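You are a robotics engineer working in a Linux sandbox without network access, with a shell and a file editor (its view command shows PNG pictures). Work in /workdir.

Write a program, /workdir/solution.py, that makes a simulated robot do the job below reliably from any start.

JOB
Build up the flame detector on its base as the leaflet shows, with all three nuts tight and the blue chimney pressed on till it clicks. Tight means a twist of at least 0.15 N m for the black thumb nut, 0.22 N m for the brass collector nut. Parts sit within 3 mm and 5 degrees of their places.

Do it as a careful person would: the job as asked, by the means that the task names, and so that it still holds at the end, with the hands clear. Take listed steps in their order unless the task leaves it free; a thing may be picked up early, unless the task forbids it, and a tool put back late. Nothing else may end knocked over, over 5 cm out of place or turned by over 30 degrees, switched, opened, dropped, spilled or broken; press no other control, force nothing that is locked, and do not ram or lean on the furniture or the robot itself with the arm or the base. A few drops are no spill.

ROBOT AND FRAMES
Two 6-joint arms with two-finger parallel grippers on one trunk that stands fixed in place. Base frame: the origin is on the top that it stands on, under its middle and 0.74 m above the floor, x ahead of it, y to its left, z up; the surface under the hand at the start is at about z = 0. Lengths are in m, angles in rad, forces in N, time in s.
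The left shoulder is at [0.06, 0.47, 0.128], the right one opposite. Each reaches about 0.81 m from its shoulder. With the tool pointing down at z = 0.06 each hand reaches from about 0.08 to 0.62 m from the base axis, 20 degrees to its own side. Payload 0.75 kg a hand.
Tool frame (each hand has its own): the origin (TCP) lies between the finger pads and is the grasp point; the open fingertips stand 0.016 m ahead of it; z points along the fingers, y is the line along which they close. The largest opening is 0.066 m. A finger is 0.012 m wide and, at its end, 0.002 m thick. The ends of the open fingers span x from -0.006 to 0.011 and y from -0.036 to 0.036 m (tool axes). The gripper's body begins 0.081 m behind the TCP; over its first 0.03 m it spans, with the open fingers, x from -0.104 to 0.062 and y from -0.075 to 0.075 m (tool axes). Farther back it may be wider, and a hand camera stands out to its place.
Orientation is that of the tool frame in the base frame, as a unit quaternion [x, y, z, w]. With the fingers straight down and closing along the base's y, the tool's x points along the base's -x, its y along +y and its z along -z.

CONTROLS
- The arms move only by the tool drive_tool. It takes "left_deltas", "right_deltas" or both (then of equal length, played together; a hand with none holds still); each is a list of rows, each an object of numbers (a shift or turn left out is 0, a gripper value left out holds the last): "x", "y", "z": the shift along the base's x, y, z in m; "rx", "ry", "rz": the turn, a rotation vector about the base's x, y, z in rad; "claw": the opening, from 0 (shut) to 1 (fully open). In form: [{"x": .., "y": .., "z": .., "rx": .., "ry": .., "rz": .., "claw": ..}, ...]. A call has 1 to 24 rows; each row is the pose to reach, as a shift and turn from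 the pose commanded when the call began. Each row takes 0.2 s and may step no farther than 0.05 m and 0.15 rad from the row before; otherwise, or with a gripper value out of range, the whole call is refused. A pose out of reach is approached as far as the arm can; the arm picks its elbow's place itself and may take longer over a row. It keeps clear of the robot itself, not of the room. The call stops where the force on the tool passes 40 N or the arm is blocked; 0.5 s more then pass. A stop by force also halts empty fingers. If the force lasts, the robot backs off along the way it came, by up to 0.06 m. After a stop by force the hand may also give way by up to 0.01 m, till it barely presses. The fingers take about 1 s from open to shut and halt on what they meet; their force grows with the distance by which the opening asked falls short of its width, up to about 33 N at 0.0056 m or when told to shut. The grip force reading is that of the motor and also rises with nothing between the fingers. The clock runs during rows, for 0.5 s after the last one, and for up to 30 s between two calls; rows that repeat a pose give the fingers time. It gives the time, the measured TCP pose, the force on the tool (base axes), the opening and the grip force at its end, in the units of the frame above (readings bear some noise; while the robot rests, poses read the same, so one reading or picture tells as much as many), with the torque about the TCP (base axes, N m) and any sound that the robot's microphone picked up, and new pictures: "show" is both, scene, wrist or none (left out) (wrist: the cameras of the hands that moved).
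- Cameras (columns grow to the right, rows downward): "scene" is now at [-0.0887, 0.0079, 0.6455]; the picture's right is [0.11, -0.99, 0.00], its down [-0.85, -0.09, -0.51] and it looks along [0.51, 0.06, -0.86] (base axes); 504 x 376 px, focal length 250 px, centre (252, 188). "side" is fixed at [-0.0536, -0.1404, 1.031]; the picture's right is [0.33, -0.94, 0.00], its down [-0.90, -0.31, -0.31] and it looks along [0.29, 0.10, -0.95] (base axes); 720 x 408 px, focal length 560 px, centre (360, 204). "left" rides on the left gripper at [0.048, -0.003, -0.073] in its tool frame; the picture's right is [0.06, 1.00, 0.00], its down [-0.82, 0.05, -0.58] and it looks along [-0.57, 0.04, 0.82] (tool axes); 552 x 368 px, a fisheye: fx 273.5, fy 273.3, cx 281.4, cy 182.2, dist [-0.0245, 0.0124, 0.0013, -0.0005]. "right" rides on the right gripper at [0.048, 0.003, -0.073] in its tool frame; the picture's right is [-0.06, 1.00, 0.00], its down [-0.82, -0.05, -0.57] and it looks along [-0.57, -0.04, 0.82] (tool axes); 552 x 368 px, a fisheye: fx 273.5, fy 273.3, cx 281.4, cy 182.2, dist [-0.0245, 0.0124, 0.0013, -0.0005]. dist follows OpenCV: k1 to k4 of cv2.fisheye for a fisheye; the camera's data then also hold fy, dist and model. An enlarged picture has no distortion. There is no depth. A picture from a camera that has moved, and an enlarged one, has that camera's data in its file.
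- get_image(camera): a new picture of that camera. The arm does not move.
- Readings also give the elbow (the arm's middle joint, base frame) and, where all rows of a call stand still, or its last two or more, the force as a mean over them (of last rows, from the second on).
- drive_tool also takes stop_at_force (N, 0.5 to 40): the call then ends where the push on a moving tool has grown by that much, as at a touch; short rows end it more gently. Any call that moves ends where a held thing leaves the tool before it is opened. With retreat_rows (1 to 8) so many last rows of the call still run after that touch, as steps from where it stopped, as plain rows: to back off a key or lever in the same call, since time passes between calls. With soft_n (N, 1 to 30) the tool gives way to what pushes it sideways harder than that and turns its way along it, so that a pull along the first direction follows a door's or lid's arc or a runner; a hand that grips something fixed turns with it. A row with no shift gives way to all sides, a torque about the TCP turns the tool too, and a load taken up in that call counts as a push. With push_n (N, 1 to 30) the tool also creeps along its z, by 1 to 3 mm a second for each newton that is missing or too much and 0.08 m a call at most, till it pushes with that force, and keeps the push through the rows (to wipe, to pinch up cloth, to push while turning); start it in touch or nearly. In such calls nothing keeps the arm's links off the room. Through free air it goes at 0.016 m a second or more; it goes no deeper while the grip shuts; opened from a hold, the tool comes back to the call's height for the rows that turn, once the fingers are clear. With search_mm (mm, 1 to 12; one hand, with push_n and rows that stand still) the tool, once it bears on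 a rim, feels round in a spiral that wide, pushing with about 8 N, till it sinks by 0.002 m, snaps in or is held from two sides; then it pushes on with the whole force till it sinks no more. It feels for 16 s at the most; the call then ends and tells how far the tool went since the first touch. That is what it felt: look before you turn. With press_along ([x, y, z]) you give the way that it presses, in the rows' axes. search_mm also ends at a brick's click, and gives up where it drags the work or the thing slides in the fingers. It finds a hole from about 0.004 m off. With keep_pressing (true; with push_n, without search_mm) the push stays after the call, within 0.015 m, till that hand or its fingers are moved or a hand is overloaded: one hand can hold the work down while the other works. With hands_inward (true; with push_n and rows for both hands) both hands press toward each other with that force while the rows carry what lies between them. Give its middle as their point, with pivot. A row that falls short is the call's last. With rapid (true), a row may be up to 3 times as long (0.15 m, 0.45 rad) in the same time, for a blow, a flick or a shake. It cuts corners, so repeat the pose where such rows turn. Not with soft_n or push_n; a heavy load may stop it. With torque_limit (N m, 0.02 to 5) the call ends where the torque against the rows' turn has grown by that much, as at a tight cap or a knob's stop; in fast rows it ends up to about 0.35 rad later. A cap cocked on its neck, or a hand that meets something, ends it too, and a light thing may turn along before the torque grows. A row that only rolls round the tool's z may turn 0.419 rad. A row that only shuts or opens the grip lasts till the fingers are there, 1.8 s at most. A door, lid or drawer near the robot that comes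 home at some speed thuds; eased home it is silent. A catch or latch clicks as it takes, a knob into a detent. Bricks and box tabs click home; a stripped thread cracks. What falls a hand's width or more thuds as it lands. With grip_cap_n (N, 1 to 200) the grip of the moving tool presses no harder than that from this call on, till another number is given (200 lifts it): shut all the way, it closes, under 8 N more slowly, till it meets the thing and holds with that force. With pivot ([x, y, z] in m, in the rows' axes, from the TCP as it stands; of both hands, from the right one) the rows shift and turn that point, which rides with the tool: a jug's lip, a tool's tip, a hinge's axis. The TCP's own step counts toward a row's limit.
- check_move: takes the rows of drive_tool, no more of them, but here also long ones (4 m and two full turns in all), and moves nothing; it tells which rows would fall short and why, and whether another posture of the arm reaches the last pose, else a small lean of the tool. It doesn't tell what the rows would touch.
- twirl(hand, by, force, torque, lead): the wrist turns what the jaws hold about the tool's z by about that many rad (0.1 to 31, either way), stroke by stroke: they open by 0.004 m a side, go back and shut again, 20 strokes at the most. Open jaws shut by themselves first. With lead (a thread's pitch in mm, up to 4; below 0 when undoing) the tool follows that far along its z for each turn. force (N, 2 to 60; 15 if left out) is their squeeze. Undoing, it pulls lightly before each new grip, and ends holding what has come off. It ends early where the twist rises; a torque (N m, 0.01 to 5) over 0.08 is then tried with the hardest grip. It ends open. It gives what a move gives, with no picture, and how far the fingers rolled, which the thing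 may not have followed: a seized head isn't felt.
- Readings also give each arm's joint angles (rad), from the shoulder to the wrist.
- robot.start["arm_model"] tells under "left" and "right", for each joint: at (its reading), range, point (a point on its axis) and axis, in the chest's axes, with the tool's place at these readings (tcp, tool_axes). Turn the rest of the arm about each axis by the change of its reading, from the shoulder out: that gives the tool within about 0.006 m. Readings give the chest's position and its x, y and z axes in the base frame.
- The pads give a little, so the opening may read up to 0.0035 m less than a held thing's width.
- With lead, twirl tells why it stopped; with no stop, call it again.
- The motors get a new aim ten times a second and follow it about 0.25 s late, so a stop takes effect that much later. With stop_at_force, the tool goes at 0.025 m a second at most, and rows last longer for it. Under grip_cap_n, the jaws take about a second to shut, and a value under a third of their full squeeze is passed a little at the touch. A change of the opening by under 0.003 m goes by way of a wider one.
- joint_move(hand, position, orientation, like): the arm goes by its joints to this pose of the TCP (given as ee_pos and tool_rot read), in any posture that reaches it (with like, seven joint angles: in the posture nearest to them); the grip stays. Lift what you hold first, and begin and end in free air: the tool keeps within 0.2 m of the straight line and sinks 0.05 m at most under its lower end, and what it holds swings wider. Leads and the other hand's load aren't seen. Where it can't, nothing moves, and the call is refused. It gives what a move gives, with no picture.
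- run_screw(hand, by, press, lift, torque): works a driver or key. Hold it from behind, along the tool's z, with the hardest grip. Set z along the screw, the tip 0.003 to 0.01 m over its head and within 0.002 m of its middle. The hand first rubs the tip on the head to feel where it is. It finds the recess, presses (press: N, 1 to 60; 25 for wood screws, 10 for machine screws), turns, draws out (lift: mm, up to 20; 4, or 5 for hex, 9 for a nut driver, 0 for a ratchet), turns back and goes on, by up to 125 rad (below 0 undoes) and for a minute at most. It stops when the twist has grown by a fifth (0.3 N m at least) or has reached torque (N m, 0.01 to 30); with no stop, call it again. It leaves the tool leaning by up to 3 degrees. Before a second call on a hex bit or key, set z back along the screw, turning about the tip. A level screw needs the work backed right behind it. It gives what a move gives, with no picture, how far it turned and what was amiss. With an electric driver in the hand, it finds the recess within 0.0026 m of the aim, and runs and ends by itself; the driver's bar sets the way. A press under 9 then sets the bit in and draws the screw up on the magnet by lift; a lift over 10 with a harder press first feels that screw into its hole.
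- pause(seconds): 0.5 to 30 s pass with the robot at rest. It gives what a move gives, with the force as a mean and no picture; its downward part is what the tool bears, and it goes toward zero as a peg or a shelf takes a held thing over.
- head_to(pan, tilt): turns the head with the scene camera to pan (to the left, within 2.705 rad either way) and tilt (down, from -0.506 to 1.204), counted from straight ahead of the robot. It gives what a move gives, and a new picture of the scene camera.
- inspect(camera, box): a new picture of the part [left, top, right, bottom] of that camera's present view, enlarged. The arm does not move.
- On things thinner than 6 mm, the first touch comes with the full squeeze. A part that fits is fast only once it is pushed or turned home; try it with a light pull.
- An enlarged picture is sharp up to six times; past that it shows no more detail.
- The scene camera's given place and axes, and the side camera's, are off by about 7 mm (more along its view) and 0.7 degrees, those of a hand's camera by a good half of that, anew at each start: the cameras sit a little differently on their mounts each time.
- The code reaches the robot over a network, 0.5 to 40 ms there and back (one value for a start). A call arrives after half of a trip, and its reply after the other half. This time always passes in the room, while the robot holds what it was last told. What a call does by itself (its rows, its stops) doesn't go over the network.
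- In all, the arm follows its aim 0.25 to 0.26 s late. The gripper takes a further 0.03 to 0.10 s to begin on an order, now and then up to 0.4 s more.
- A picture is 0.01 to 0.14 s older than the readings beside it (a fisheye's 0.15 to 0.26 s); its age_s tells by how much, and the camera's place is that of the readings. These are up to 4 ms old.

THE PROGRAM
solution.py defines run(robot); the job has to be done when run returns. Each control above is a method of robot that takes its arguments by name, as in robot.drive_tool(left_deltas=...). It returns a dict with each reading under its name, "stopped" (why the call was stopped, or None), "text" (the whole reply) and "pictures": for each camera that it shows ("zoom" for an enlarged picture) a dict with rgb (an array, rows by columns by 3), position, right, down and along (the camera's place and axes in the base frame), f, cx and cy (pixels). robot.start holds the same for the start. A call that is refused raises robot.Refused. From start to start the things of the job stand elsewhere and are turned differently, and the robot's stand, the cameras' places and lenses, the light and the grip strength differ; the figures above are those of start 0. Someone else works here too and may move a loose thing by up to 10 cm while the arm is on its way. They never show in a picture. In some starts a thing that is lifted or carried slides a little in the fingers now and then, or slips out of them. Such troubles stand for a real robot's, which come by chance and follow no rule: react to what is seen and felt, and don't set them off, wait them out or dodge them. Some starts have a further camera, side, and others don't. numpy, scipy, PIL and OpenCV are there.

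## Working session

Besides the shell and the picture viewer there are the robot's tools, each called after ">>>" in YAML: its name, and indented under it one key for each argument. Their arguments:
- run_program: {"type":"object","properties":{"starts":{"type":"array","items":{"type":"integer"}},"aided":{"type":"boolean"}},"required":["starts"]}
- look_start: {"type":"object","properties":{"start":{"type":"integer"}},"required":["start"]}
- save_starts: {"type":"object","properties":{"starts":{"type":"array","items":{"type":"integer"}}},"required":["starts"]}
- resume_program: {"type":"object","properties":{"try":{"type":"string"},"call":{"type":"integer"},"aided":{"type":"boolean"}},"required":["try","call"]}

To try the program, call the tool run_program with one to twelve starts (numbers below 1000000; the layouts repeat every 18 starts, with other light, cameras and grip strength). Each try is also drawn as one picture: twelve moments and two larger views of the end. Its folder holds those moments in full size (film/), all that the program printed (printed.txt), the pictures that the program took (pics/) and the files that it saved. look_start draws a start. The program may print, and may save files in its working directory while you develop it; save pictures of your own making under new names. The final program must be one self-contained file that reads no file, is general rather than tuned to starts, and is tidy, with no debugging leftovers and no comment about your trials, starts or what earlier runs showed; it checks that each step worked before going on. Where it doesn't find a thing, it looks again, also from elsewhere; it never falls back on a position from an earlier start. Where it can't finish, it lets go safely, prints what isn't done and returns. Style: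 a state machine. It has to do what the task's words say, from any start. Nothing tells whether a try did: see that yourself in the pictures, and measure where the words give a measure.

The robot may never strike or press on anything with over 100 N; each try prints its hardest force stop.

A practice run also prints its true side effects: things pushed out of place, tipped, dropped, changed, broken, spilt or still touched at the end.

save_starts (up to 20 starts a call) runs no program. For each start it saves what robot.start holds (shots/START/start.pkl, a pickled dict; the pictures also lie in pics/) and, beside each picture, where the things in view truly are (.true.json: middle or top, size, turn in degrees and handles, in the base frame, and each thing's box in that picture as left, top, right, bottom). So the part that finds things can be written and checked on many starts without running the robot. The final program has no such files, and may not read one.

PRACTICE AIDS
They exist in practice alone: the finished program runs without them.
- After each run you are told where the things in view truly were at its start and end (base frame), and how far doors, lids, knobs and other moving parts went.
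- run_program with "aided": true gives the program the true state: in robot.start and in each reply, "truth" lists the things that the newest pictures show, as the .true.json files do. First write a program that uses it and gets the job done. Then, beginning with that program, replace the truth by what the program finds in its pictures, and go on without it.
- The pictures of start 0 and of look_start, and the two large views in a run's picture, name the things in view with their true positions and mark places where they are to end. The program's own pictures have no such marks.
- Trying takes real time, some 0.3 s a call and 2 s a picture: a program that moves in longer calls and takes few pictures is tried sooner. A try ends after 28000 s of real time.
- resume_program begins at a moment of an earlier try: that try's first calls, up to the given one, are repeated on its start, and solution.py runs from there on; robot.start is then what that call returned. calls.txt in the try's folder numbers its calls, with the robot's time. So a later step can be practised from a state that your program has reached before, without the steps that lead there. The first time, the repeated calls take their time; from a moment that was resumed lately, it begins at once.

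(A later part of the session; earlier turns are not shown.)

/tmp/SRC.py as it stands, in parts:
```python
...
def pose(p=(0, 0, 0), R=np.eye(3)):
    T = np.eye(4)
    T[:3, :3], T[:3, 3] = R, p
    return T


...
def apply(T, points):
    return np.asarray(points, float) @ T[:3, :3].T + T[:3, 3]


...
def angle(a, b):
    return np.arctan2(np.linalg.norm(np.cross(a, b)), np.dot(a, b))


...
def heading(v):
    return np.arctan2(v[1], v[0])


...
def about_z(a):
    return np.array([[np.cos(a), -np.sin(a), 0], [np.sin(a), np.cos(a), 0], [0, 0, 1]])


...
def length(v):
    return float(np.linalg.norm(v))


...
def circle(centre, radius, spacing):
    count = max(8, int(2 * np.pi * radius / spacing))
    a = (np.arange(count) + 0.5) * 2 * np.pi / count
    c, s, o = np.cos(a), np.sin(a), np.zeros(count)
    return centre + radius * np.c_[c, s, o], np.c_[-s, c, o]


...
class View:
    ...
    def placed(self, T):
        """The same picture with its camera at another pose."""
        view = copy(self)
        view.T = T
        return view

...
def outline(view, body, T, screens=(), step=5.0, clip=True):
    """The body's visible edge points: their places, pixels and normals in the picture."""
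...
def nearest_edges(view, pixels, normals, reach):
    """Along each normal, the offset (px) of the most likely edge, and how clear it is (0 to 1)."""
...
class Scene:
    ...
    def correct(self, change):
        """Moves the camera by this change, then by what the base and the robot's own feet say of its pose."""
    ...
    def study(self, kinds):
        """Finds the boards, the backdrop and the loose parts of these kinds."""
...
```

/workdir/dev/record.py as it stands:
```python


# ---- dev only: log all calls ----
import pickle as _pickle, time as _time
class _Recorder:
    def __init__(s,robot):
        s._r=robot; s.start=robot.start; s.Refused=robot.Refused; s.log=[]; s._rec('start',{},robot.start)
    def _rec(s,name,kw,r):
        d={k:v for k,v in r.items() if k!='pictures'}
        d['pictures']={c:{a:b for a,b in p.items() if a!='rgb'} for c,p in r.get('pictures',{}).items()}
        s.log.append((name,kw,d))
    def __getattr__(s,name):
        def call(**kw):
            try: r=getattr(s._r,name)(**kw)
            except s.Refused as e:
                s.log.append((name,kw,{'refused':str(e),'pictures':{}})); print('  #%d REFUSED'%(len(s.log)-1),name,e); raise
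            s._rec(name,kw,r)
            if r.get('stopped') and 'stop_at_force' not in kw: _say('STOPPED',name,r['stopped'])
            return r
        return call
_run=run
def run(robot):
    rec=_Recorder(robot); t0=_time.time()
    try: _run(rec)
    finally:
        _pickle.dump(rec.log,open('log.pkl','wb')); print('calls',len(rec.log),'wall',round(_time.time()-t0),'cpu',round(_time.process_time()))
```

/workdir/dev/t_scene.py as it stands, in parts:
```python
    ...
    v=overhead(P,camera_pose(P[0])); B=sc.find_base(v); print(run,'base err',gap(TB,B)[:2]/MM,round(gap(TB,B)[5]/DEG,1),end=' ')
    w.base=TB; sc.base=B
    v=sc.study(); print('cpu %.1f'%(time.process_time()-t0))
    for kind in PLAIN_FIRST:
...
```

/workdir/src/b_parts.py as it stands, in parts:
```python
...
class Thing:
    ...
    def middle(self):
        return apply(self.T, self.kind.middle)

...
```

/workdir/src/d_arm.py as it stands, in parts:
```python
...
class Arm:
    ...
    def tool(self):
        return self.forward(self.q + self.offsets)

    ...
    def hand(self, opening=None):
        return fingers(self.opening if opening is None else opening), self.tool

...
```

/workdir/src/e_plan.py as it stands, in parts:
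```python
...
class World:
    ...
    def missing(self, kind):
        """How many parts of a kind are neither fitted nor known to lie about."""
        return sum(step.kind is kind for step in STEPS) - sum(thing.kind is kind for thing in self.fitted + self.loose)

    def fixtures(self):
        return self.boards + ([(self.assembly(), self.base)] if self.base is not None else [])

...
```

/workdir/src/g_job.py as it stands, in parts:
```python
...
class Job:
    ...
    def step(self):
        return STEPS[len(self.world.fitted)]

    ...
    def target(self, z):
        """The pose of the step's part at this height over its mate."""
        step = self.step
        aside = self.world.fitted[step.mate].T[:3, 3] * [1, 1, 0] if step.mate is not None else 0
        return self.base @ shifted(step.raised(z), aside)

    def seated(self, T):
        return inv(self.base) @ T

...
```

```bash
cd /workdir && sed -n 1,300p src/g_job.py
```

```text
# ---------------------------------------------------------------------------
# The job as a state machine: each state is a method that gives the next one
# ---------------------------------------------------------------------------

SETBACKS_A_STEP = 14
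TRIES_A_GRASP = 4
BASE_CORNERS = grid([-0.04, 0.04], [-0.07, 0.07], [0.03])
SEARCH_PLACES = grid([0.13, 0.33], [-0.11, 0.11, -0.33, 0.33], [0.0])
ABOUT_THERE = Belief(4 * MM, 1.5 * DEG)
GUIDING_FORCE = 8
CLICK_FORCE = 30
PAD_FRICTION = 0.55
PITCH = 1 * MM


class Job:
    def __init__(self, robot):
        self.robot = robot
        self.arms = [Arm(robot, side) for side in ("left", "right")]
        self.arm, self.other = self.arms
        self.world = World(self.arms)
        self.planner = Planner(self.world, self.arms)
        self.scene = Scene(robot, self.world)
        self.link = np.eye(4)       # from the watching arm's frame to the working arm's
        self.base = None            # the base as the working arm last saw it
        self.thing = None           # the part in work
        self.held = None            # its pose in the tool, while it is held
        self.tries = 0              # how often it has been brought over its place with this grasp
        self.fast = False           # whether it has been tightened or has clicked
        self.calibrated, self.base_from_head = False, None
        self.setbacks = [0] * (len(STEPS) + 1)

    @property
    def step(self):
        return STEPS[len(self.world.fitted)]

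    def run(self):
        state = self.survey
        while state is not None:
            try:
                state = state()
            except (Setback, self.robot.Refused, ValueError) as trouble:
                print(f"Step {min(len(self.world.fitted) + 1, len(STEPS))}: {trouble}.")
                if state in (self.give_up, self.finish):
                    return
                state = self.again(self.recover)

    def again(self, state):
        """Counts a setback. Gives the state that is to make up for it, unless there have been too many."""
        self.setbacks[len(self.world.fitted)] += 1
        return state if self.setbacks[len(self.world.fitted)] <= SETBACKS_A_STEP else self.give_up

    # ----- States

    def survey(self):
        """The head's camera looks over the table; if it does not find the base, the hands' cameras look for it."""
        world, scene = self.world, self.scene
        self.park()
        scene.photograph()
        base = self.base_from_head = scene.find_base(scene.view)
        for arm in self.arms:
            if base is None:
                self.go(arm, pose([0.22, 0.2 * arm.shoulder[1], 0.24], DOWN))
                base = scene.find_base(arm.look(grid([0.08, 0.38], [-0.15, 0.15], [0]), 0), [arm.hand()])
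                self.park()
        if base is None:
            raise Setback("the base is not to be seen")
        if not self.calibrated or length(gap(base, world.base)[:3]) > 8 * MM or abs(gap(base, world.base)[5]) > 4 * DEG:
            world.base = base
        scene.study(PLAIN_FIRST if self.calibrated else ())
        return self.calibrate if not self.calibrated else self.choose if self.held is None else self.carry

    def calibrate(self):
        """Each hand camera sees the base from several sides, which gives the offsets of the joints."""
        sightings, rough = [], self.world.base
        for arm in self.arms:
            found_fingers = False
            for turn, lean, distance in ((0, 0.4, 0.11), (0.9, 0.1, 0.08), (0, 0, 0.08), (-0.9, 0.1, 0.08)):
                self.go_and_look([arm], apply(self.world.base, 0.04 * Z), distance, turn, lean, 45 * MM)
                found_fingers = found_fingers or arm.find_fingers()
                view, T = arm.look(apply(self.world.base, BASE_CORNERS), 0.012), self.world.base
                guesses = [U @ pose(R=about_z(a)) for U in nearer_and_farther(view, T) for a in (-0.06, 0, 0.06)]
                found = locate(view, BASE, guesses, 0.035, Belief(0.02, 0.1), [arm.hand()], keep=4)
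                if found.support > 0.45:
                    sightings.append((arm, arm.q, inv(found.T) @ arm.tool))
                    self.solve_offsets(sightings, rough)
            if sum(seen[0] is arm for seen in sightings) < 2:
                raise Setback(f"the {arm.side} hand's camera does not find the base")
        self.scene.correct(np.eye(4) if self.base_from_head is None else self.world.base @ inv(self.base_from_head))
        self.scene.study(PLAIN_FIRST)
        self.calibrated = True
        return self.choose

    def choose(self):
        """Chooses a part for the step and has a hand camera find just how it lies."""
        plans = [(*self.planner.plan(self.step, thing), thing)
                 for thing in self.world.loose if thing.kind is self.step.kind]
        if not plans:
            return self.search
        _, grasp, self.thing = min(plans, key=lambda plan: plan[0])
        distance = 0.04 + min(self.thing.kind.radius, 0.035)
        for turn in (0.0, 1.2):
            self.go_and_look([grasp.arm] if grasp else self.arms, self.thing.middle, distance, turn)
            if self.examine(rough=True):
                return self.pick
        print(f"The {self.thing.kind.name} is not where it was seen.")
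        self.scene.doubted.append(self.thing)
        return self.again(self.survey)

    def search(self):
        """The hands' cameras look for the step's part: in its place, caught on the assembly, then all over the table."""
        kind, middle = self.step.kind, apply(self.world.base, 0.05 * Z)
        self.go_and_look(self.arms, apply(self.world.base @ self.step.seat, kind.middle), 0.07, 0.0, watched=True)
        if self.observe_placed() is not None:
            return self.check
        for point, arms, caught in [(middle, [arm], True) for arm in (self.arm, self.other)] \
                + [(place, self.arms, False) for place in SEARCH_PLACES]:
            if self.planner.viewpoint(arms, point, 0.1)[1] is not None:
                self.go_and_look(arms, point, 0.1, 0.0)
                view = self.arm.look(point + grid([-0.11, 0.11], [-0.11, 0.11], [0]), 0)
                self.scene.find_parts(view, [kind], [self.arm.hand()], caught)
            if any(thing.kind is kind for thing in self.world.loose):
                return self.choose
        print(f"No {kind.name} is to be seen.")
        self.scene.doubted = []
        return self.again(self.survey)

    def pick(self):
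        thing, kind = self.thing, self.thing.kind
        for _ in range(3):
            grasp, planned = self.planner.plan(self.step, thing)[1], thing.T
            if grasp is None:
                raise Setback(f"no hand can get at the {kind.name}")
            arm = grasp.arm
            self.employ(arm, thing.middle, watched=False)
            self.go(arm, grasp.tool(thing.T, grasp.rise + 10 * MM), grasp.opening)
            if not self.examine(rough=False):
                raise Setback(f"the {kind.name} is no longer where it was")
            if length(gap(planned, thing.T)[:3]) < 6 * MM and length(gap(planned, thing.T)[3:]) < 12 * DEG:
                break
        else:
            raise Setback(f"it is not clear how the {kind.name} lies")
        arm.settle(grasp.tool(thing.T, grasp.rise), 0.9 * MM, 4)
        goal = grasp.tool(thing.T)
        to_ground = apply(goal, FINGERTIP * Z)[2] - self.world.ground(apply(goal, [0, grasp.opening / 2, 0]))
        for _ in range(2):
            to_go = gap(arm.tool, goal)[:3] @ -grasp.up
            if to_go > 2 * MM:
                arm.push(-grasp.up * (to_go + (4 * MM if to_ground < 2 * MM else 0)), 7)
        if gap(arm.tool, goal)[:3] @ -grasp.up > 4 * MM:
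            raise Setback(f"the fingers met something on their way to the {kind.name}")
        held = squeezed(kind, inv(arm.tool) @ thing.T)
        arm.grip(0)
        if not self.holding():
            raise Setback(f"the fingers missed the {kind.name}")
        self.held, self.tries, self.fast, self.scene.doubted = held, 0, False, []
        self.world.loose.remove(thing)
        self.lift()
        return self.carry

    def carry(self):
        """Sees how the part sits in the fingers."""
        arm, kind = self.arm, self.thing.kind
        T = arm.tool @ self.held
        found = self.find_held(arm.look(apply(T, kind.points), 7 * MM), T)
        if found.support > SEEN:
            self.held = inv(arm.tool) @ found.T
        return self.hover

    def hover(self):
        """Brings the part over its place, if it can be fitted as it is held."""
        arm, step, held = self.arm, self.step, self.held
        seating = self.planner.seating(arm, step, held)[1]
        self.tries += 1
        if seating is None or self.tries > TRIES_A_GRASP:
            return self.set_down
        self.employ(arm, seating[:3, 3], watched=True)
        self.base = self.world.base
        self.go(arm, fitting(step.kind, self.target(step.clear + 14 * MM), held, seating))
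        self.observe_held()
        return self.insert if angle(held[:3, 2], self.held[:3, 2]) < 5 * DEG else self.hover

    def insert(self):
        """Lines the part up with its mate, lowers it and lets it go if it has entered."""
        arm, step, kind = self.arm, self.step, self.step.kind

        def line_up(within, tries):
            goal = fitting(kind, self.target(step.entry + 3.5 * MM), self.held, arm.tool)
            arm.settle(goal, within, tries, step.clear - step.entry, self.held[:3, 3])
        line_up(1.5 * MM, 4)
        held = self.held
        self.observe_held()
        if angle(held[:3, 2], self.held[:3, 2]) > 5 * DEG:
            self.lift()
            return self.hover
        line_up(0.55 * MM, 8)
        arm.clicked = False
        for _ in range(3):
            before = self.seated(arm.tool @ self.held)[2, 3]
            stopped = arm.push(-self.base[:3, 2] * (before - step.let_go + 1.5 * MM), GUIDING_FORCE)["stopped"]
            after = self.seated(arm.tool @ self.held)[2, 3]
            if not stopped or after < step.let_go + 1.5 * MM or before - after < 1.5 * MM:
                break
        self.observe_held()
        T = self.seated(arm.tool @ self.held)
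        depth, aside = step.entry - T[2, 3], self.aside(T)
        if not (depth > 2.5 * MM and aside < 2.2 * MM or depth > 0 and aside < 1.1 * MM):
            self.lift()
            return self.hover
        if step.clicks:
            return self.press
        self.let_go(arm.tool @ self.held)
        return self.check

    def set_down(self):
        """Puts the held part on a free place of the table, to take it up afresh."""
        arm, thing = self.arm, self.thing
        goal = self.planner.resting(arm, self.step, thing, self.held, self.planner.spots(thing), {})[1]
        self.lay(self.planner.parting(arm, thing, self.held) if goal is None else goal)
        return self.again(self.choose)

    def check(self):
        """Sees how the part sits on the assembly."""
        step, kind, world = self.step, self.step.kind, self.world
        place, found = apply(world.base @ step.seat, kind.middle), None
        self.employ(self.arm, place, watched=True)
        if length((self.arm.tool[:3, 3] - place)[:2]) < 0.04:
            found = self.observe_placed()
        if found is None:
            self.go_and_look([self.arm], place, 0.07, 0.8, watched=True)
            found = self.observe_placed()
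        if found is None:
            print(f"The {kind.name} is not in its place.")
            self.fast = False
            return self.again(self.survey)
        T, to_fasten = self.seated(found), step.twist or step.clicks
        high, tilt, centred = T[2, 3] - step.seat[2, 3], angle(T[:3, 2], Z), self.aside(T) < 2.5 * MM
        if centred and high < 1.8 * MM and tilt < 3.8 * DEG and (self.fast or not to_fasten):
            world.fitted.append(Thing(kind, self.in_place(T)))
            print(f"Step {len(world.fitted)} is done: the {kind.name} is in its place.")
            self.fast = False
            return self.choose if len(world.fitted) < len(STEPS) else self.finish
        self.thing, self.fast = Thing(kind, found, caught=True), False
        if to_fasten and centred and tilt < 10 * DEG and T[2, 3] < step.entry:
            return self.again(self.screw if step.twist else self.press)
        print(f"The {kind.name} does not sit right.")
        world.loose.append(self.thing)
        return self.again(self.pick)

    def screw(self):
        """Turns a nut down stroke by stroke, with a grip that slips once the nut bears, and then tightens it."""
        step, kind = self.step, self.step.kind
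        lowest, span = self.straddle()
        arm, wide, soft = self.arm, kind.width + 7 * MM, 1.25 * step.twist / (PAD_FRICTION * kind.width)
        idle = np.clip(np.mean([arm.roll([(wide, span / 2)]) for _ in range(2)]), 0, 0.12)
        height, lead, rolled = arm.tool[2, 3], PITCH * span / (2 * np.pi), span
        for _ in range(int((step.let_go - step.seat[2, 3] + 3 * PITCH) / lead)):
            height = max(lowest, height - lead)
            twist = arm.roll([(wide, -rolled), (0, span - rolled)], soft, 1.5 * lead * (arm.tool[2, 3] > height)) - idle
            rolled = span
            if arm.opening < kind.width - 6 * MM:
                raise Setback(f"the {kind.name} is no longer between the fingers")
            if twist > 0.55 * step.twist:
                arm.roll([(wide, -span), (0, -span)])
                rolled = self.tighten(span, idle)
            if self.fast:
                break
        self.let_go(self.thing.T)
        return self.check

    def press(self):
        """Presses the part down until it clicks, or with twice the force that a click takes."""
        if self.held is None:
            self.straddle()
            self.arm.grip(0)
            self.arm.clicked = False
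        else:
            self.thing.T = self.arm.tool @ self.held
        arm = self.arm
        for _ in range(8):
            if arm.clicked or arm.force[2] > CLICK_FORCE:
                break
            arm.push(-5 * MM * Z, CLICK_FORCE)
        self.fast = arm.clicked or arm.force[2] > CLICK_FORCE
        arm.drive([np.r_[0.3 * MM * max(0.0, arm.force[2]) * Z, 0, 0, 0]] * 2)
        self.let_go(self.thing.T)
        return self.check

    def recover(self):
        """Gets the hand clear. Now and then it also makes sure that the part before is still in its place."""
        arm, world = self.arm, self.world
        if self.held is not None and self.holding():
            self.lift()
            return self.survey
        self.held = None
        arm.grip(arm.opening + 8 * MM)
        arm.rise(0.04)
        if world.fitted and self.setbacks[len(world.fitted)] % 5 == 0:
```

```bash
cd /workdir && sed -n 300,580p src/g_job.py
```

```text
        if world.fitted and self.setbacks[len(world.fitted)] % 5 == 0:
            world.fitted.pop()
            self.fast = True
            return self.check
        near_seat = self.calibrated and length((world.base @ self.step.seat - arm.tool)[:2, 3]) < 0.03
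        return self.check if near_seat else self.survey

    def finish(self):
        self.park()
        print("The flame detector is built up.")

    def give_up(self):
        print("Not done:", ", ".join(step.kind.name for step in STEPS[len(self.world.fitted):]))
        if self.held is not None and self.holding():
            self.lift()
            self.lay(self.planner.parting(self.arm, self.thing, self.held))
        else:
            self.held = None
            self.arm.grip(self.arm.opening + 8 * MM)
            self.arm.rise(0.05)
        self.park()

    # ----- Moving

    def go(self, arm, goal, opening=None):
        """Takes a hand over to the goal; a hand that holds a part keeps its grip."""
        laden = arm is self.arm and self.held is not None
        load = apply(self.held, self.thing.kind.points) if laden else np.zeros((0, 3))
        near = length(gap(arm.tool, goal)[:2]) < 0.015 and length(gap(arm.tool, goal)[3:]) < 0.2
        via = () if near else self.planner.route(arm, goal, opening or arm.opening, load)
        arm.approach(goal, via, opening=None if laden else opening)

    def go_and_look(self, arms, point, distance, turn, lean=0.0, opening=FULL_OPENING, watched=False):
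        found = self.planner.viewpoint(arms, point, distance, turn, lean)[1]
        if found is None:
            raise Setback("no hand can get a view of that place")
        self.employ(found[0], point, watched)
        self.go(*found, opening)

    def withdraw(self, arm, goal):
        if length(gap(arm.tool, goal)[:3]) > 0.03:
            self.go(arm, goal, FULL_OPENING)

    def parking(self, arm):
        return pose([0.25, np.sign(arm.shoulder[1]) * 0.45, 0.22], DOWN)

    def park(self):
        for arm in self.arms:
            self.withdraw(arm, self.parking(arm))

    def employ(self, arm, point, watched):
        """Makes this the working arm. The other watches the assembly from its own side, or keeps out of the way."""
        if arm is not self.arm:
            self.arm, self.other, self.link = arm, self.arm, inv(self.link)
        base, there = self.world.base[:3, 3], self.other.tool[:3, 3]
        towards = self.other.outward(base)
        post = pose([*(base - 0.28 * level(towards))[:2], 0.16], about_z(towards) @ about_y(-0.4) @ DOWN)
        if watched:
            self.withdraw(self.other, post)
        elif length((there - point)[:2]) < 0.27 or length((there - base)[:2]) < 0.25:
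            self.withdraw(self.other, post if length((post[:3, 3] - point)[:2]) > 0.27 else self.parking(self.other))

    def holding(self):
        return self.arm.squeeze > 4 and abs(self.arm.opening + 1.5 * MM - self.thing.kind.width) < 3.5 * MM

    def lift(self):
        """Lifts the held part off the table, or clear of the assembly."""
        points = apply(self.arm.tool @ self.held, self.thing.kind.points)
        at_assembly = BASE.distance(apply(inv(self.world.base), points * [1, 1, 0] + 0.01 * Z)).min() < 0
        clear = self.step.clear + BASE_FEET + 12 * MM - points[:, 2].min()
        self.arm.rise(max(0.01, clear) if at_assembly else 0.025)

    def lay(self, goal):
        """Lowers the held part onto the table with the tool at this pose, and lets it go."""
        arm, thing = self.arm, self.thing
        self.employ(arm, goal[:3, 3], watched=False)
        self.go(arm, shifted(goal, 15 * MM * Z))
        for _ in range(2):
            if arm.tool[2, 3] > goal[2, 3] + 2 * MM:
                arm.push(-Z * (arm.tool[2, 3] - goal[2, 3] + 4 * MM), 5)
        thing.T, thing.caught = arm.tool @ self.held, False
        self.world.loose.append(thing)
        self.let_go(thing.T)

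    def let_go(self, T):
        """Opens the fingers and lifts them clear of the part at this pose."""
        arm, kind = self.arm, self.thing.kind
        self.held = None
        arm.grip(kind.width + 8 * MM)
        grasp = Grasp(arm, Thing(kind, T), inv(arm.tool) @ T, arm.opening)
        arm.rise(grasp.rise + 14 * MM, grasp.up)
        arm.approach(shifted(arm.tool, 10 * MM * Z), opening=FULL_OPENING)

    def straddle(self):
        """Brings open fingers down round the part that has been set on the assembly, from straight above.
        Gives the hand's height for the part on its seat, and the angle through which the hand can roll."""
        step, kind = self.step, self.step.kind
        arm, T, span = self.planner.turning(step)
        rise = self.thing.points[:, 2].max() - apply(self.world.base @ T, FINGERTIP * Z)[2] + 4 * MM
        self.employ(arm, self.world.base[:3, 3], watched=True)
        self.go(arm, shifted(self.world.base @ T, (rise + 10 * MM) * Z), kind.width + 9 * MM)
        found = self.observe_placed()
        if found is None:
            raise Setback(f"the {kind.name} is no longer on the assembly")
        self.thing.T = found
        offset = apply(self.seated(found), kind.waist) - apply(step.seat, kind.waist)
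        lowest = self.base @ shifted(T, offset * [1, 1, 0])
        arm.settle(shifted(lowest, rise * Z), 0.6 * MM, 6)
        height = lowest[2, 3] + max(0.0, offset[2] - 2 * MM)
        for _ in range(2):
            if arm.tool[2, 3] > height + 2.5 * MM:
                arm.push(-Z * (arm.tool[2, 3] - height), 7)
        if arm.tool[2, 3] > height + 4 * MM:
            raise Setback(f"the fingers do not get down round the {kind.name}")
        return lowest[2, 3], span

    def tighten(self, span, idle):
        """Turns on by small steps with the hardest grip until the twist is well over what is asked, or stays over it
        while the pads slip. Gives up on a nut that turns freely after all. Gives the angle rolled."""
        asked, rolled, twists = self.step.twist, 0.0, [0.0]
        while rolled < span - 0.1 and not self.fast and (len(twists) < 5 or max(twists[-3:]) > 0.45 * asked):
            turn = np.clip((1.55 * asked - twists[-1]) / 2.5, 0.02, 0.1)
            twists.append(self.arm.roll([(0, turn)]) - idle)
            rolled += turn
            self.fast = np.mean(twists[-2:]) > 1.45 * asked or len(twists) > 7 and min(twists[-7:]) > 1.15 * asked
        return rolled

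    # ----- Seeing

    def solve_offsets(self, sightings, rough):
        """Fits the joints' offsets of both arms, and the base's place, to the hands' sightings of the base."""
        def base_at(values):
            return pose(rough[:3, 3] + [*values[12:14], 0], about_z(values[14]) @ rough[:3, :3])

        def errors(values):
            offsets = dict(zip(self.arms, values[:12].reshape(2, 6)))
            misses = [gap(arm.forward(q + offsets[arm]), base_at(values) @ tool) / np.repeat([2 * MM, 0.6 * DEG], 3)
                      for arm, q, tool in sightings]
            return np.concatenate([*misses, values / np.repeat([3 * DEG, 9 * MM, 1.2 * DEG], [12, 2, 1])])
        values = least_squares(errors, np.zeros(15), loss="soft_l1", f_scale=2).x
        self.arms[0].offsets, self.arms[1].offsets = values[:12].reshape(2, 6)
        self.world.base = base_at(values)

    def examine(self, rough):
        """The working hand's camera finds the loose part in work near where it is thought to be."""
        arm, thing, kind = self.arm, self.thing, self.thing.kind
        screens = [arm.hand(), (self.world.assembly(), self.world.base)]
        if rough:
            view = arm.look(thing.points if kind.keyed else thing.middle + grid(*[[-0.5, 0.5]] * 3) * kind.radius, 16 * MM)
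            found = locate(view, kind.body, kind.spins(thing.T) + kind.ways_to_lie(thing.middle, 12), 16 * MM,
                           Belief([6 * MM, 6 * MM, 4 * MM], 10 * DEG, point=kind.middle), screens, 1, 10,
                           lambda T: T if thing.caught else self.world.rested(kind, T, view.eye))
        else:
            view = arm.look(thing.points, 6 * MM)
            found = locate(view, kind.body, kind.spins(thing.T), 6 * MM,
                           Belief(2 * MM, [2 * DEG, 2 * DEG, 4 * DEG], point=kind.middle), screens, 2, 4)
        seen = shows(view, kind, found, screens)
        if seen:
            thing.T = kind.upright(found.T)
        return seen

    def find_held(self, view, T):
        """The held part in the working hand's view; it may have slid or swung between the pads."""
        arm, kind = self.arm, self.thing.kind
        belief = self.held_belief()
        found = locate(view, kind.body, [T], 4 * MM, belief, [arm.hand()])
        if found.support < 0.45:
            waist = pose(apply(T, kind.waist), arm.tool[:3, :3])
            swung = [waist @ pose(R=about_y(a)) @ inv(waist) @ T for a in np.arange(-40, 41, 10) * DEG]
            guesses = [U for T in swung for U in nearer_and_farther(view, T, (0.96, 1, 1.04))]
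            farther = locate(view, kind.body, guesses, 8 * MM, belief, [arm.hand()], 1, 8)
            found = farther if farther.support > found.support + 0.08 else found
        return found

    def held_belief(self):
        return Belief(np.array([2, 0.6, 2]) * MM, np.array([1.5, 3, 2]) * DEG, self.arm.tool[:3, :3],
                      self.thing.kind.waist)

    def take_views(self, focus):
        """Each hand's pictures of the whole assembly and of the focus points, in the working arm's frame."""
        shots = [np.vstack([apply(self.world.base, BASE_CORNERS), focus])] + [focus] * (not self.step.kind.keyed)
        own = [self.arm.look(points, 6 * MM) for points in shots]
        watching = [self.other.look(apply(inv(self.link), points), 9 * MM) for points in shots]
        return own, [view.placed(self.link @ view.T) for view in watching]

    def find_assembly(self, view, screens):
        body, T = self.world.assembly(), self.world.base
        found = best([fit([view], body, T, ABOUT_THERE, screens), locate(view, body, [T], 8 * MM, ABOUT_THERE, screens, 1)])
        if found.support < 0.45:
            guesses = [T @ pose(R=about_z(a)) for a in np.arange(-12, 13, 4) * DEG]
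            found = best([found, locate(view, body, guesses, 0.025, Belief(5 * MM, 3 * DEG), screens, 1)])
        return found

    def align(self, own, watching, poses):
        """Finds the assembly, behind the step's part at these poses, in both hands' views. Gives the watching views
        with their camera moved so that the two agree."""
        screens = [self.arm.hand()] + [(self.step.kind.body, T) for T in poses]
        mine, watched = self.find_assembly(own[0], screens), self.find_assembly(watching[0], screens)
        if mine.support < SEEN:
            raise Setback("the hand's camera does not find the assembly")
        self.base = mine.T
        if watched.support < SEEN:
            return []
        self.link = mine.T @ inv(watched.T) @ self.link
        return [view.placed(mine.T @ inv(watched.T) @ view.T) for view in watching]

    def refine(self, own, watching, T, belief, shifts=(np.zeros(3),)):
        """Fits the assembly and the step's part in all views at once, starting with the base shifted in these ways."""
        bodies, fits = (self.world.assembly(), self.step.kind.body), []
        for number, shift in enumerate(shifts):
            base, moved = shifted(self.base, shift), [view.placed(shifted(view.T, shift)) for view in watching]
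            found = fit_pair(own, moved, bodies, [base, T, base], [ABOUT_THERE, belief, ABOUT_THERE], [self.arm.hand()],
                             (10, 6, 4, 3, 2, 2))
            fits.append((found[2].support + 0.02 * (number == 0), found))
        base, part, _ = max(fits, key=lambda pair: pair[0])[1]
        self.base, self.world.base = base.T, levelled(base.T, BASE_FEET)
        return part

    def observe_held(self):
        """Both cameras see the held part over the assembly. A wide part hides much of it from the hand's own camera,
        so the watching camera also has a say in where the base is."""
        arm, step, kind = self.arm, self.step, self.step.kind
        if not self.holding():
            raise Setback("the part slipped out of the fingers")
        T, belief, shifts = arm.tool @ self.held, self.held_belief(), [np.zeros(3)]
        own, watching = self.take_views(np.vstack([apply(T, kind.points), self.target(step.entry - 4 * MM)[:3, 3]]))
        found = self.find_held(own[-1], T)
        T = found.T if found.support > SEEN else T
        watching = self.align(own, watching, [T])
        screens = [arm.hand(), (self.world.assembly(), self.base)]
        if kind.keyed:
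            shifts += [(T - seen)[:3, 3] for view in watching for _, seen in slide(view, kind.body, T, 12 * MM, screens)]
        else:
            ray = unit(T[:3, 3] - own[0].eye)
            T = best(fit(own[-1:] + watching[-1:], kind.body, shifted(T, ray * along), belief, screens, (6, 4, 3, 2), T)
                     for along in np.array([0, -1.5, 1.5, -3, 3]) * MM).T
        found = self.refine(own, watching, T, belief, shifts)
        if found.support < LIKELY:
            raise Setback(f"the {kind.name} is not to be seen in the fingers")
        self.held = inv(arm.tool) @ found.T

    def observe_placed(self):
        """Both cameras look for the step's part at its seat or above it. Gives its pose, if it is there."""
        step, kind = self.step, self.step.kind
        ends = [self.world.base @ step.raised(z) for z in (step.seat[2, 3], min(step.entry, step.let_go + 6 * MM))]
        own, watching = self.take_views(np.vstack([apply(T, kind.points) for T in ends]))
        watching = self.align(own, watching, ends)
        close, screens = own[-1:] + watching[-1:], [self.arm.hand(), (self.world.assembly(), self.base)]
        belief = Belief(np.array([1.5, 1.5, 2]) * MM, np.array([3, 3, 5]) * DEG, point=kind.middle)
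        guesses = [self.target(z) for z in np.arange(step.seat[2, 3], step.entry + 2 * MM, 3 * MM)]
        guesses = guesses if kind.keyed else [U for T in guesses for U in kind.spins(T)]
        guesses.sort(key=lambda T: -sum(score for view in close for score, _ in slide(view, kind.body, T, 1.5 * MM, screens)))
        found = best(fit(close, kind.body, T, belief, screens, (12, 8, 6, 4, 3, 2)) for T in guesses[:4])
        if found.support > LIKELY:
            found = self.refine(own, watching, found.T, belief)
        return found.T if shows(own[-1], kind, found, screens) and found.support > 1.2 * SEEN else None

    def target(self, z):
        """The pose of the step's part at this height over its mate."""
        step = self.step
        aside = self.world.fitted[step.mate].T[:3, 3] * [1, 1, 0] if step.mate is not None else 0
        return self.base @ shifted(step.raised(z), aside)

    def seated(self, T):
        return inv(self.base) @ T

    def aside(self, T):
        """How far a part, posed on the base, is from the line down to its seat; a wide part, at its farther end."""
        ends = grid([0], [-0.048, 0.048] if self.step.kind.keyed else [0], [0])
        return np.linalg.norm((apply(T, ends) - apply(self.seated(self.target(0)), ends))[:, :2], axis=1).max()

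    def in_place(self, T):
        """The likeliest pose on the base of a fitted part that was seen at this one: the fits leave it little play."""
        seat = self.seated(self.target(self.step.seat[2, 3]))
        shift, turn = np.clip(0.6 * (T - seat)[:3, 3] * [1, 1, 0], -0.5 * MM, 0.5 * MM), heading(T[:3, 0])
        return pose(seat[:3, 3] + shift * (not self.step.twist), about_z(0.6 * turn if self.step.kind.keyed else turn))


def run(robot):
    Job(robot).run()
```

```bash
cd /workdir && cat > dev/hooks.py <<'EOF'


# ---- dev only: trace ----
import traceback as _tb, pickle as _pickle, time as _time
np.set_printoptions(precision=1,suppress=True,linewidth=250)
_trace=open('trace.txt','w'); _job=[None]; _last={}; _states=[]
def _n(): return len(_job[0].robot.log)-1
def _say(*a): print(_n(),*a,file=_trace,flush=True)
def _draw(view,items,screens=()):
    im=view.rgb[:,:,::-1].copy()
    for k,(body,T) in enumerate(items):
        _,px,n=outline(view,body,T,[*screens,*items[:k],*items[k+1:]],step=5)
        if len(px)==0: continue
        off,cl=nearest_edges(view,px,n,2)
        for p,o,c in zip(px,off,cl): cv2.circle(im,(int(p[0]*16),int(p[1]*16)),12,(0,255,0) if c>0.4 and abs(o)<1 else (0,0,255),-1,cv2.LINE_AA,4)
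    return im
def _save(name,ims): cv2.imwrite('%04d_%s.jpg'%(_n(),name),np.hstack([cv2.resize(i,(440,440),interpolation=cv2.INTER_AREA) for i in ims]),[1,85])
def _true(j,name,near):
    for n,kw,r in j.robot.log[::-1]:
        T=[t for t in r.get('truth') or [] if t['name']==name]
        if T:
            t=min(T,key=lambda t:length(np.array(t['centre'])-near)); return np.array(t['centre']),t['yaw'],t['tilt']
        if n=='drive_tool': return None
def _tr(j,near=None):
    t=_true(j,j.step.kind.name,j.arm.tool[:3,3] if near is None else near); b=_true(j,'detector base',0)
    if t is None or b is None: return ''
    B=pose([*b[0][:2],0.004],about_z((b[1]+90)*DEG))
    return 'TRUE %s yaw %d tilt %d base %s %d'%(apply(inv(B),t[0])/MM-j.step.kind.middle[2]/MM*Z,t[1]-b[1],t[2],b[0][:2]/MM,b[1])
def _wrap(cls,name,after,before=None):
    f=getattr(cls,name)
    def g(self,*a,**k):
        pre=None
        try: pre=before(self,*a,**k) if before else None
        except Exception: _say('HOOK',_tb.format_exc()[-300:])
        try: r=f(self,*a,**k)
        except (ValueError,IndexError,TypeError,AttributeError,KeyError): _say('EXC',name,_tb.format_exc()[-700:]); raise
        try: after(self,r,pre,*a,**k)
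        except Exception: _say('HOOK',_tb.format_exc()[-300:])
        return r
    g.__name__=name; setattr(cls,name,g)
def _pp(T): return 'p %s tilt %.1f yaw %.1f'%(T[:3,3]/MM,angle(T[:3,2],Z)/DEG,heading(T[:3,0])/DEG)
def _t(j): return [r['t'] for n,k,r in j.robot.log if 't' in r][-1]
def _dump(j,what):
    th=lambda t:None if t is None else (t.kind.name,t.T.copy(),t.caught)
    _states.append(dict(i=_n(),what=what,side=j.arm.side,link=j.link,base=j.base,wbase=j.world.base,held=j.held,thing=th(j.thing),fitted=[th(t) for t in j.world.fitted],loose=[th(t) for t in j.world.loose],
        boards=[(b is HOUSING_BOARD,T) for b,T in j.world.boards],backdrop=(j.world.backdrop.ys,j.world.backdrop.xs),corr=j.scene.correction,fast=j.fast,tries=j.tries,setbacks=list(j.setbacks),
        arms=[{k:v for k,v in a.__dict__.items() if k not in('robot','lens')} for a in j.arms]))
_wrap(Job,'__init__',lambda j,r,p,robot:_job.__setitem__(0,j))
for _s in('survey','calibrate','choose','search','pick','carry','hover','insert','set_down','check','screw','press','recover','finish','give_up'):
    _wrap(Job,_s,lambda *a:None,lambda j,_s=_s:(_say('==',_s.upper(),len(j.world.fitted),j.arm.side,'t',_t(j)),_dump(j,_s)))
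_wrap(Job,'solve_offsets',lambda j,r,p,s,b:len(s) in(4,8) and _say('offsets',j.arms[0].offsets/DEG,j.arms[1].offsets/DEG,'base',j.world.base[:2,3]/MM,round(heading(j.world.base[:3,0])/DEG,1)))
_locate=locate
def locate(view,body,guesses,radius,belief,screens=(),*a,**k):
    f=_locate(view,body,guesses,radius,belief,screens,*a,**k); _last['loc']=(view,body,f,screens); return f
_fit_pair=fit_pair
def fit_pair(own,watching,bodies,poses,*a):
    r=_fit_pair(own,watching,bodies,poses,*a)
    if 'pair' not in _last or r[2].support>_last['pair'][3][2].support+0.02: _last['pair']=(own,[v.placed(r[2].T@inv(poses[2])@v.T) for v in watching],bodies,r)
    return r
def _parts(sc,r,p,view,kinds,screens=(),caught=False):
    w=sc.world; j=_job[0]; im=view.rgb[:,:,::-1].copy(); s=''
    for b,T in w.robot+w.fixtures()+[(t.kind.body,t.T) for t in w.loose]:
        for q in outline(view,b,T,step=3)[1]: cv2.circle(im,(int(q[0]),int(q[1])),1,(0,255,0),-1)
    cv2.imwrite('%04d_scene.jpg'%_n(),im,[1,80])
    for t in w.loose:
        if t.kind in kinds:
            tt=_true(j,t.kind.name,t.middle); s+=' %s %s %.0f'%(t.kind.name.split()[-1][:4],((t.middle-(tt[0] if tt else 0))/MM).round().astype(int),angle(t.T[:3,2],Z)/DEG)+('/%d'%tt[2] if tt else '?')
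    _say('parts',s,'MISSING' if any(w.missing(k) for k in kinds) else '',[k.name for k in kinds if w.missing(k)])
_wrap(Scene,'find_parts',_parts)
def _examined(j,r,T,rough):
    v,b,f,sc=_last['loc']; _save('exam',[_draw(v,[(b,f.T)],sc)]); m=apply(f.T,j.thing.kind.middle); t=_true(j,j.thing.kind.name,m)
    _say('exam',j.thing.kind.name,r,'%.2f'%f.support,'mid',m/MM,'tilt %.0f'%(angle(f.T[:3,2],Z)/DEG),'moved',(m-apply(T,j.thing.kind.middle))/MM,*(('err',(m-t[0])/MM,'tilt',t[2]) if t else ()))
_wrap(Job,'examine',_examined,lambda j,rough:(_dump(j,'examine%d'%rough),j.thing.T)[1])
def _planned(p,r,t0,step,thing):
    g=r[1]
    _say('plan %.1f'%r[0],*((g.arm.side,'lean %.0f'%(angle(g.held[:3,2],-Z)/DEG),'tool',g.tool(thing.T)[:3,2].round(2).tolist(),'open %.0f'%(g.opening/MM)) if g else ()),'cpu %.1f'%(_time.process_time()-t0))
_wrap(Planner,'plan',_planned,lambda *a:_time.process_time())
def _held(j): return 'held %s axis %s'%(apply(j.held,j.thing.kind.waist)/MM,j.held[:2,2]/DEG)
def _carried(j,r,h):
    v,b,f,sc=_last['loc']; _save('held',[_draw(v,[(b,j.arm.tool@j.held)],sc)]); _say('in hand %.2f'%f.support,_held(j),'change',gap(h,j.held)[:3]/MM,gap(h,j.held)[3:]/DEG,'w %.1f'%(j.arm.opening/MM))
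_wrap(Job,'carry',_carried,lambda j:j.held)
def _viewed(j,r,p,f): _last.update(views=r,sup=[]); _last.pop('pair',None)
_wrap(Job,'take_views',_viewed)
_wrap(Job,'find_assembly',lambda j,r,p,*a:_last['sup'].append(round(float(r.support),2)))
def _shot(j,name):
    if 'pair' in _last:
        own,watching,bodies,r=_last['pair']; _last['sup'].append(tuple(round(float(f.support),2) for f in r[:2]))
        _save(name,[_draw(v,[(bodies[0],r[0].T),(bodies[1],r[1].T)],[j.arm.hand()]) for v in own+watching])
    else: _save(name,[v.rgb[:,:,::-1] for v in sum(_last['views'],[])])
_wrap(Job,'refine',lambda j,r,p,*a:_shot(j,'obs' if j.held is not None else 'placed'))
def _observed(j,r,h):
    T=j.arm.tool@j.held; _say('obs',_last['sup'],_pp(j.seated(T)),'change',gap(h,j.held)[:3]/MM,gap(h,j.held)[3:]/DEG,_tr(j))
_wrap(Job,'observe_held',_observed,lambda j:(_dump(j,'observe_held'),j.held)[1])
def _placed(j,r,p):
    if 'pair' not in _last: _shot(j,'placed')
    _say('placed',_last['sup'],'NONE' if r is None else _pp(j.seated(r)),_tr(j,j.target(j.step.seat[2,3])[:3,3]))
_wrap(Job,'observe_placed',_placed,lambda j:_dump(j,'observe_placed'))
def _settled(a,r,n,goal,within,tries,straight=0,point=np.zeros(3)):
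    _say('  settle calls',_n()-n,'miss',(apply(goal,point)-apply(a.tool,point))/MM,gap(a.tool,goal)[3:]/DEG)
_wrap(Arm,'settle',_settled,lambda *a,**k:_n())
def _extra(r): return [l[:90] for l in r['text'].split('\n') if l.strip() and not l.startswith(('left_','right_','chest','head','t:','left joints','right joints','stops so'))]
_wrap(Arm,'push',lambda a,r,T,shift,force:_say('  push',shift/MM,'went',gap(T,a.tool)[:3]/MM,'F',a.force,'w %.1f'%(a.opening/MM),_extra(r),_tr(_job[0])),lambda a,*x:a.tool)
_wrap(Arm,'rise',lambda a,r,T,h,way=Z:_say('  rise %.0f'%(h/MM),'went',gap(T,a.tool)[:3]/MM,'w %.1f'%(a.opening/MM),_extra(a.robot.log[-1][2])),lambda a,*x:a.tool)
def _rolled(a,r,p,strokes,force=200,sink=0):
    j=_job[0]; _say('  roll',[(round(o/MM),round(float(t),2)) for o,t in strokes],'M %.2f'%r,'w %.1f'%(a.opening/MM),'tcp',j.seated(a.tool)[:3,3]/MM,'F',a.force,'g %.0f'%a.squeeze,_extra(a.robot.log[-1][2]),_tr(j))
_wrap(Arm,'roll',_rolled)
_wrap(Job,'tighten',lambda j,r,p,span,idle:_say('  tighten rolled %.2f'%r,'fast',j.fast,'idle %.2f'%idle))
_print=print
def print(*a,**k):
    if 'file' not in k and _job[0] is not None: _print(_n(),'##',*a,file=_trace,flush=True)
    if 'file' in k or 'is done' not in str(a[0]): _print(*a,**k)
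EOF
python3 - <<'EOF'
s=open('/workdir/dev/record.py').read()
s=s.replace("_pickle.dump(rec.log,open('log.pkl','wb'));","_pickle.dump(rec.log,open('log.pkl','wb')); _pickle.dump(_states,open('states.pkl','wb'));")
open('/workdir/dev/record.py','w').write(s)
s=open('/workdir/dev/t_scene.py').read()
s=s.replace("""    w.base=TB; sc.base=B
    v=sc.study(); print""","""    w.base=TB; sc.correct(TB@inv(B)); sc.study(PLAIN_FIRST); v=sc.view; print""")
open('/workdir/dev/t_scene.py','w').write(s)
EOF
ls -la /tmp/scenes.pkl; python3 dev/t_scene.py 0 1 2 3 4 5 6
```

```text
-rw-r--r-- 1 agent agent 40979863 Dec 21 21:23 /tmp/scenes.pkl
005_start0 base err [ 8.  13.2] -0.2 cpu 15.5
   gasket    [-1  4  0] 2/0 [0.9, 0.2, 0.19, 0.01, 0.01, 0.01, 0.01]
   nut       [ 2 -5 -4] 2/0 [0.53, 0.51, 0.51, 0.26, 0.23, 0.21, 0.21]
   chimney   [ 4 -1  0] 0/0 [0.74, 0.74, 0.71, 0.7, 0.4, 0.31, 0.27]
   housing   [3 2 3] 2/0 [0.64, 0.15, 0.08, 0.06, 0.04, 0.02, 0.0]
   insulato  [-3 -2  0] 1/0 [ 3 -2  0] 37/40 [0.77, 0.77, 0.77, 0.76, 0.66, 0.66, 0.66, 0.64, 0.06]
   nut       [-2 -3  0] 3/0 [ 2 -5  0] 3/0 [0.8, 0.78, 0.78, 0.31, 0.29, 0.22, 0.22, 0.22, 0.07]
   tube      [-2  1 -1] 1/0 [0.53, 0.02, 0.01, 0.01, 0.0, 0.0, 0.0]
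   jet       [ 3 -1  0] 1/0 [0.69, 0.15, 0.12, 0.11, 0.1, 0.07, 0.0]
005_start4 base err [13.6  7.5] -0.5 cpu 13.6
   gasket    [-1  3  0] 2/0 [0.82, 0.19, 0.18, 0.17, 0.01, 0.01, 0.0]
   nut       [-4  0  5] 2/0 [0.6, 0.6, 0.6, 0.58, 0.42, 0.39, 0.0]
   chimney   [-2 -1  0] 1/0 [0.7, 0.7, 0.7, 0.4, 0.4, 0.39, 0.34]
   housing   [0 5 1] 2/0 [0.61, 0.53, 0.2, 0.16, 0.04, 0.01, 0.01]
   insulato  [-1 -1  0] 3/0 [ 0 -3  0] 3/0 [0.66, 0.66, 0.66, 0.66, 0.64, 0.64, 0.64, 0.64, 0.07]
   nut       [-2 -2  0] 2/0 [ 2 -4  0] 85/90 [0.64, 0.58, 0.58, 0.31, 0.27, 0.24, 0.23, 0.2, 0.18]
   tube      [-2  0 -1] 2/0 [0.52, 0.18, 0.05, 0.02, 0.02, 0.01, 0.0]
   jet       [ 3 -1  0] 1/0 [0.63, 0.31, 0.11, 0.09, 0.09, 0.09, 0.06]
005_start6 base err [-7.  10.5] 1.0 cpu 13.6
   gasket    [1 4 0] 3/0 [0.8, 0.21, 0.2, 0.19, 0.12, 0.01, 0.01]
   nut       [ 2 -5 -6] 15/18 [0.53, 0.51, 0.49, 0.49, 0.17, 0.16]
   chimney   [-3 -1  1] 95/95 [0.5, 0.5, 0.23, 0.22, 0.21, 0.18, 0.18]
   housing   [14  7 -9] 10/10 [0.45, 0.41, 0.36, 0.03, 0.02, 0.02, 0.0]
   insulato  [ 0 -1  0] 3/0 [-2 -1 -1] 40/44 [0.64, 0.64, 0.64, 0.64, 0.62, 0.62, 0.61, 0.41, 0.39]
   nut       [-1 -2  0] 4/0 [ 1 -1  0] 5/0 [0.66, 0.66, 0.66, 0.5, 0.34, 0.33, 0.2, 0.14, 0.0]
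   tube      [-3 -3 -1] 1/0 [0.53, 0.31, 0.18, 0.01, 0.0, 0.0, 0.0]
   jet       [3 1 0] 1/0 [0.5, 0.5, 0.12, 0.11, 0.09, 0.08, 0.08]
005_start7 base err [-0.7 -1.6] -0.3 cpu 15.2
   gasket    [0 2 1] 2/0 [0.86, 0.86, 0.86, 0.17, 0.15, 0.01, 0.01]
   nut       [-2 -2  0] 1/0 [0.61, 0.61, 0.59, 0.32, 0.29, 0.24, 0.0]
   chimney   [2 0 0] 1/0 [0.68, 0.39, 0.36, 0.35, 0.33, 0.33, 0.32]
   housing   [  8   3 -10] 6/9 [0.5, 0.49, 0.13, 0.03, 0.03, 0.01, 0.01]
   insulato  [ 1 -3  0] 37/39 [ 2 -2  0] 2/0 [0.66, 0.66, 0.65, 0.65, 0.65, 0.15, 0.14, 0.12, 0.07]
   nut       [ 1 -3  0] 3/0 [ 1 -1  0] 5/0 [0.72, 0.72, 0.68, 0.68, 0.29, 0.29, 0.23, 0.15, 0.13]
   tube      [-2 -1 -1] 99/101 [0.27, 0.26, 0.21, 0.18, 0.0, 0.0, 0.0]
   jet       [0 2 0] 1/0 [0.58, 0.08, 0.08, 0.07, 0.0, 0.0, 0.0]
005_start8 base err [-2.3 15.4] 0.2 cpu 13.6
   gasket    [0 3 0] 1/0 [0.89, 0.21, 0.2, 0.2, 0.17, 0.01, 0.01]
   nut       [ 0 -1  1] 89/90 [0.5, 0.28, 0.28, 0.27, 0.25, 0.0, 0.0]
   chimney   [-1 -2  0] 1/0 [0.75, 0.75, 0.74, 0.74, 0.38, 0.35]
   housing   [-3  1  1] 1/0 [0.68, 0.09, 0.07, 0.07, 0.05, 0.0, 0.0]
   insulato  [-2 -2  0] 3/0 [-2 -1  0] 1/0 [0.72, 0.72, 0.72, 0.68, 0.68, 0.57, 0.46, 0.34, 0.3]
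   nut       [3 0 0] 4/0 [ 0 -1  0] 4/0 [0.71, 0.71, 0.64, 0.64, 0.34, 0.34, 0.23, 0.22, 0.18]
   tube      [-2 -3 -1] 1/0 [0.59, 0.59, 0.04, 0.01, 0.0, 0.0, 0.0]
   jet       [0 3 0] 1/0 [0.53, 0.13, 0.12, 0.11, 0.08, 0.05, 0.0]
010_start3 base err [-5.6 -2.8] -0.0 cpu 13.6
   gasket    [-3  2  0] 0/0 [0.9, 0.2, 0.19, 0.15, 0.01, 0.01, 0.01]
   nut       [ 0 -2  5] 0/0 [0.61, 0.59, 0.59, 0.35, 0.33, 0.26, 0.0]
   chimney   [ 2 -6  0] 1/0 [0.76, 0.76, 0.76, 0.76, 0.37, 0.37, 0.0]
   housing   [-4  0  2] 0/0 [0.72, 0.12, 0.11, 0.05, 0.04, 0.03, 0.0]
   insulato  [-1 -4  0] 1/0 [ 4 -4  0] 2/0 [0.73, 0.58, 0.58, 0.58, 0.44, 0.4, 0.16, 0.03, 0.03]
   nut       [ 3 -3  0] 3/0 [ 4 -5  0] 2/0 [0.72, 0.72, 0.66, 0.52, 0.22, 0.17, 0.14, 0.02, 0.02]
   tube      [ 4 -2 -1] 1/0 [0.55, 0.22, 0.1, 0.02, 0.01, 0.01, 0.0]
   jet       [-1  3  0] 0/0 [0.55, 0.55, 0.12, 0.1, 0.09, 0.07, 0.0]
010_start11 base err [4.9 2.2] -0.1 cpu 13.9
   gasket    [-1  4  0] 1/0 [0.88, 0.17, 0.14, 0.01, 0.01, 0.01, 0.0]
   nut       [-3  0  5] 1/0 [0.65, 0.65, 0.65, 0.6, 0.31, 0.0, 0.0]
   chimney   [ 0 -3  0] 2/0 [0.75, 0.75, 0.41, 0.4, 0.4, 0.15]
   housing   [1 4 1] 1/0 [0.56, 0.13, 0.07, 0.03, 0.03, 0.03, 0.01]
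   insulato  [ 0 -2  0] 1/0 [-1 -5  0] 1/0 [0.73, 0.73, 0.73, 0.72, 0.72, 0.72, 0.07, 0.06, 0.06]
   nut       [ 0 -4  0] 2/0 [-1 -2  0] 2/0 [0.78, 0.78, 0.78, 0.77, 0.77, 0.32, 0.29, 0.21, 0.0]
   tube      [ 1  1 -1] 2/0 [0.64, 0.54, 0.32, 0.17, 0.01, 0.0, 0.0]
   jet       [1 0 0] 1/0 [0.69, 0.2, 0.11, 0.05, 0.04, 0.03, 0.01]
```

```bash
cd /workdir && cat dev/t_obs.py | head -40; ls runs | tail -20; ls runs/*/states.pkl
```

```text
exec(open('/workdir/dev/obs.py').read())
R=Rp('010_start11'); ims=[]
def observe(self,T):
    arm,step,kind=self.arm,self.step,self.step.kind
    views = self.take_views(np.vstack([apply(T, kind.points), self.target(step.entry - 4 * MM)[:3, 3]]))
    hand=arm.hand(); A=self.world.assembly()
    found=self.find_held(views[0][1],T)
    if found.support<SEEN: found=Fit(T)
    own,watched=[self.find_assembly(w,w,[hand,(kind.body,found.T)]) for w,c in views]
    ov,wv=[[w] if w is c else [w,c] for w,c in views]
    B=own.T; w=[v.placed(B@inv(watched.T)@v.T) for v in wv]; fits=[]
    ray=unit(found.T[:3,3]-ov[0].eye)
    for a in (0,-2,2):
        fits.append(fit_pair(ov,w,(A,kind.body),[B,shifted(found.T,ray*a*MM),B],[Belief(4*MM,1.5*DEG),self.held_belief(),Belief(4*MM,1.5*DEG)],[hand],(8,6,4,3,2,2))+[B])
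    self.all=[(f[1].support,inv(f[0].T)@f[1].T) for f in fits]
    b,p,w,B=max(fits,key=lambda f:f[2].support)
    self.dbg=(round(own.support,2),round(watched.support,2),round(b.support,2),round(p.support,2))
    self.ims=[draw(v,[(A,b.T),(kind.body,p.T)],[hand]) for v in (ov[-1],wv[-1].placed(w.T@inv(watched.T)@wv[-1].T))]
    return inv(b.T)@p.T
sel=[int(a) for a in sys.argv[1:]]
for st in R.states:
    if st['end'] not in sel: continue
    j=R.job(st); k=j.step.kind; t0=time.process_time()
    if 0:
        j.world.fitted=[Thing(t.kind,pose([*t.T[:2,3],s.seat[2,3]-2*MM*(n>1)],t.T[:3,:3])) for n,(t,s) in enumerate(zip(j.world.fitted,STEPS))]; j.world.fitted[1].T=at(0,0,30)
    T=observe(j,j.arm.tool@j.held); m=apply(T,k.middle); t=R.truth(st,k,m) or (np.zeros(3),0,0)
    print(st['end'],k.name[-8:],'old',st['old'][:3,3]/MM,'new',T[:3,3]/MM,'true',(t[0]-T[:3,:3]@k.middle)/MM,'tilt %.1f/%.1f/%d'%(angle(st['old'][:3,2],Z)/DEG,angle(T[:3,2],Z)/DEG,t[2]),*[np.array(x).round(2).tolist() for x in j.dbg],'spread %.1f'%(np.ptp([U[:3,3] for s,U in j.all],axis=0).max()/MM),'cpu %.1f'%(time.process_time()-t0))
    ims+=j.ims
ims=[cv2.resize(i,(460,460),interpolation=cv2.INTER_AREA) for i in ims[:8]]
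cv2.imwrite('/tmp/m.png',np.vstack([np.hstack(ims[i:i+4]) for i in range(0,len(ims)-3,4)]))
005_start0
005_start4
005_start6
005_start7
005_start8
006_start0
006_start1
006_start11
006_start3
006_start5
006_start9
007_start14
007_start9
008_start14
009_start0
009_start1
009_start21
009_start3
010_start11
010_start3
runs/010_start11/states.pkl
```

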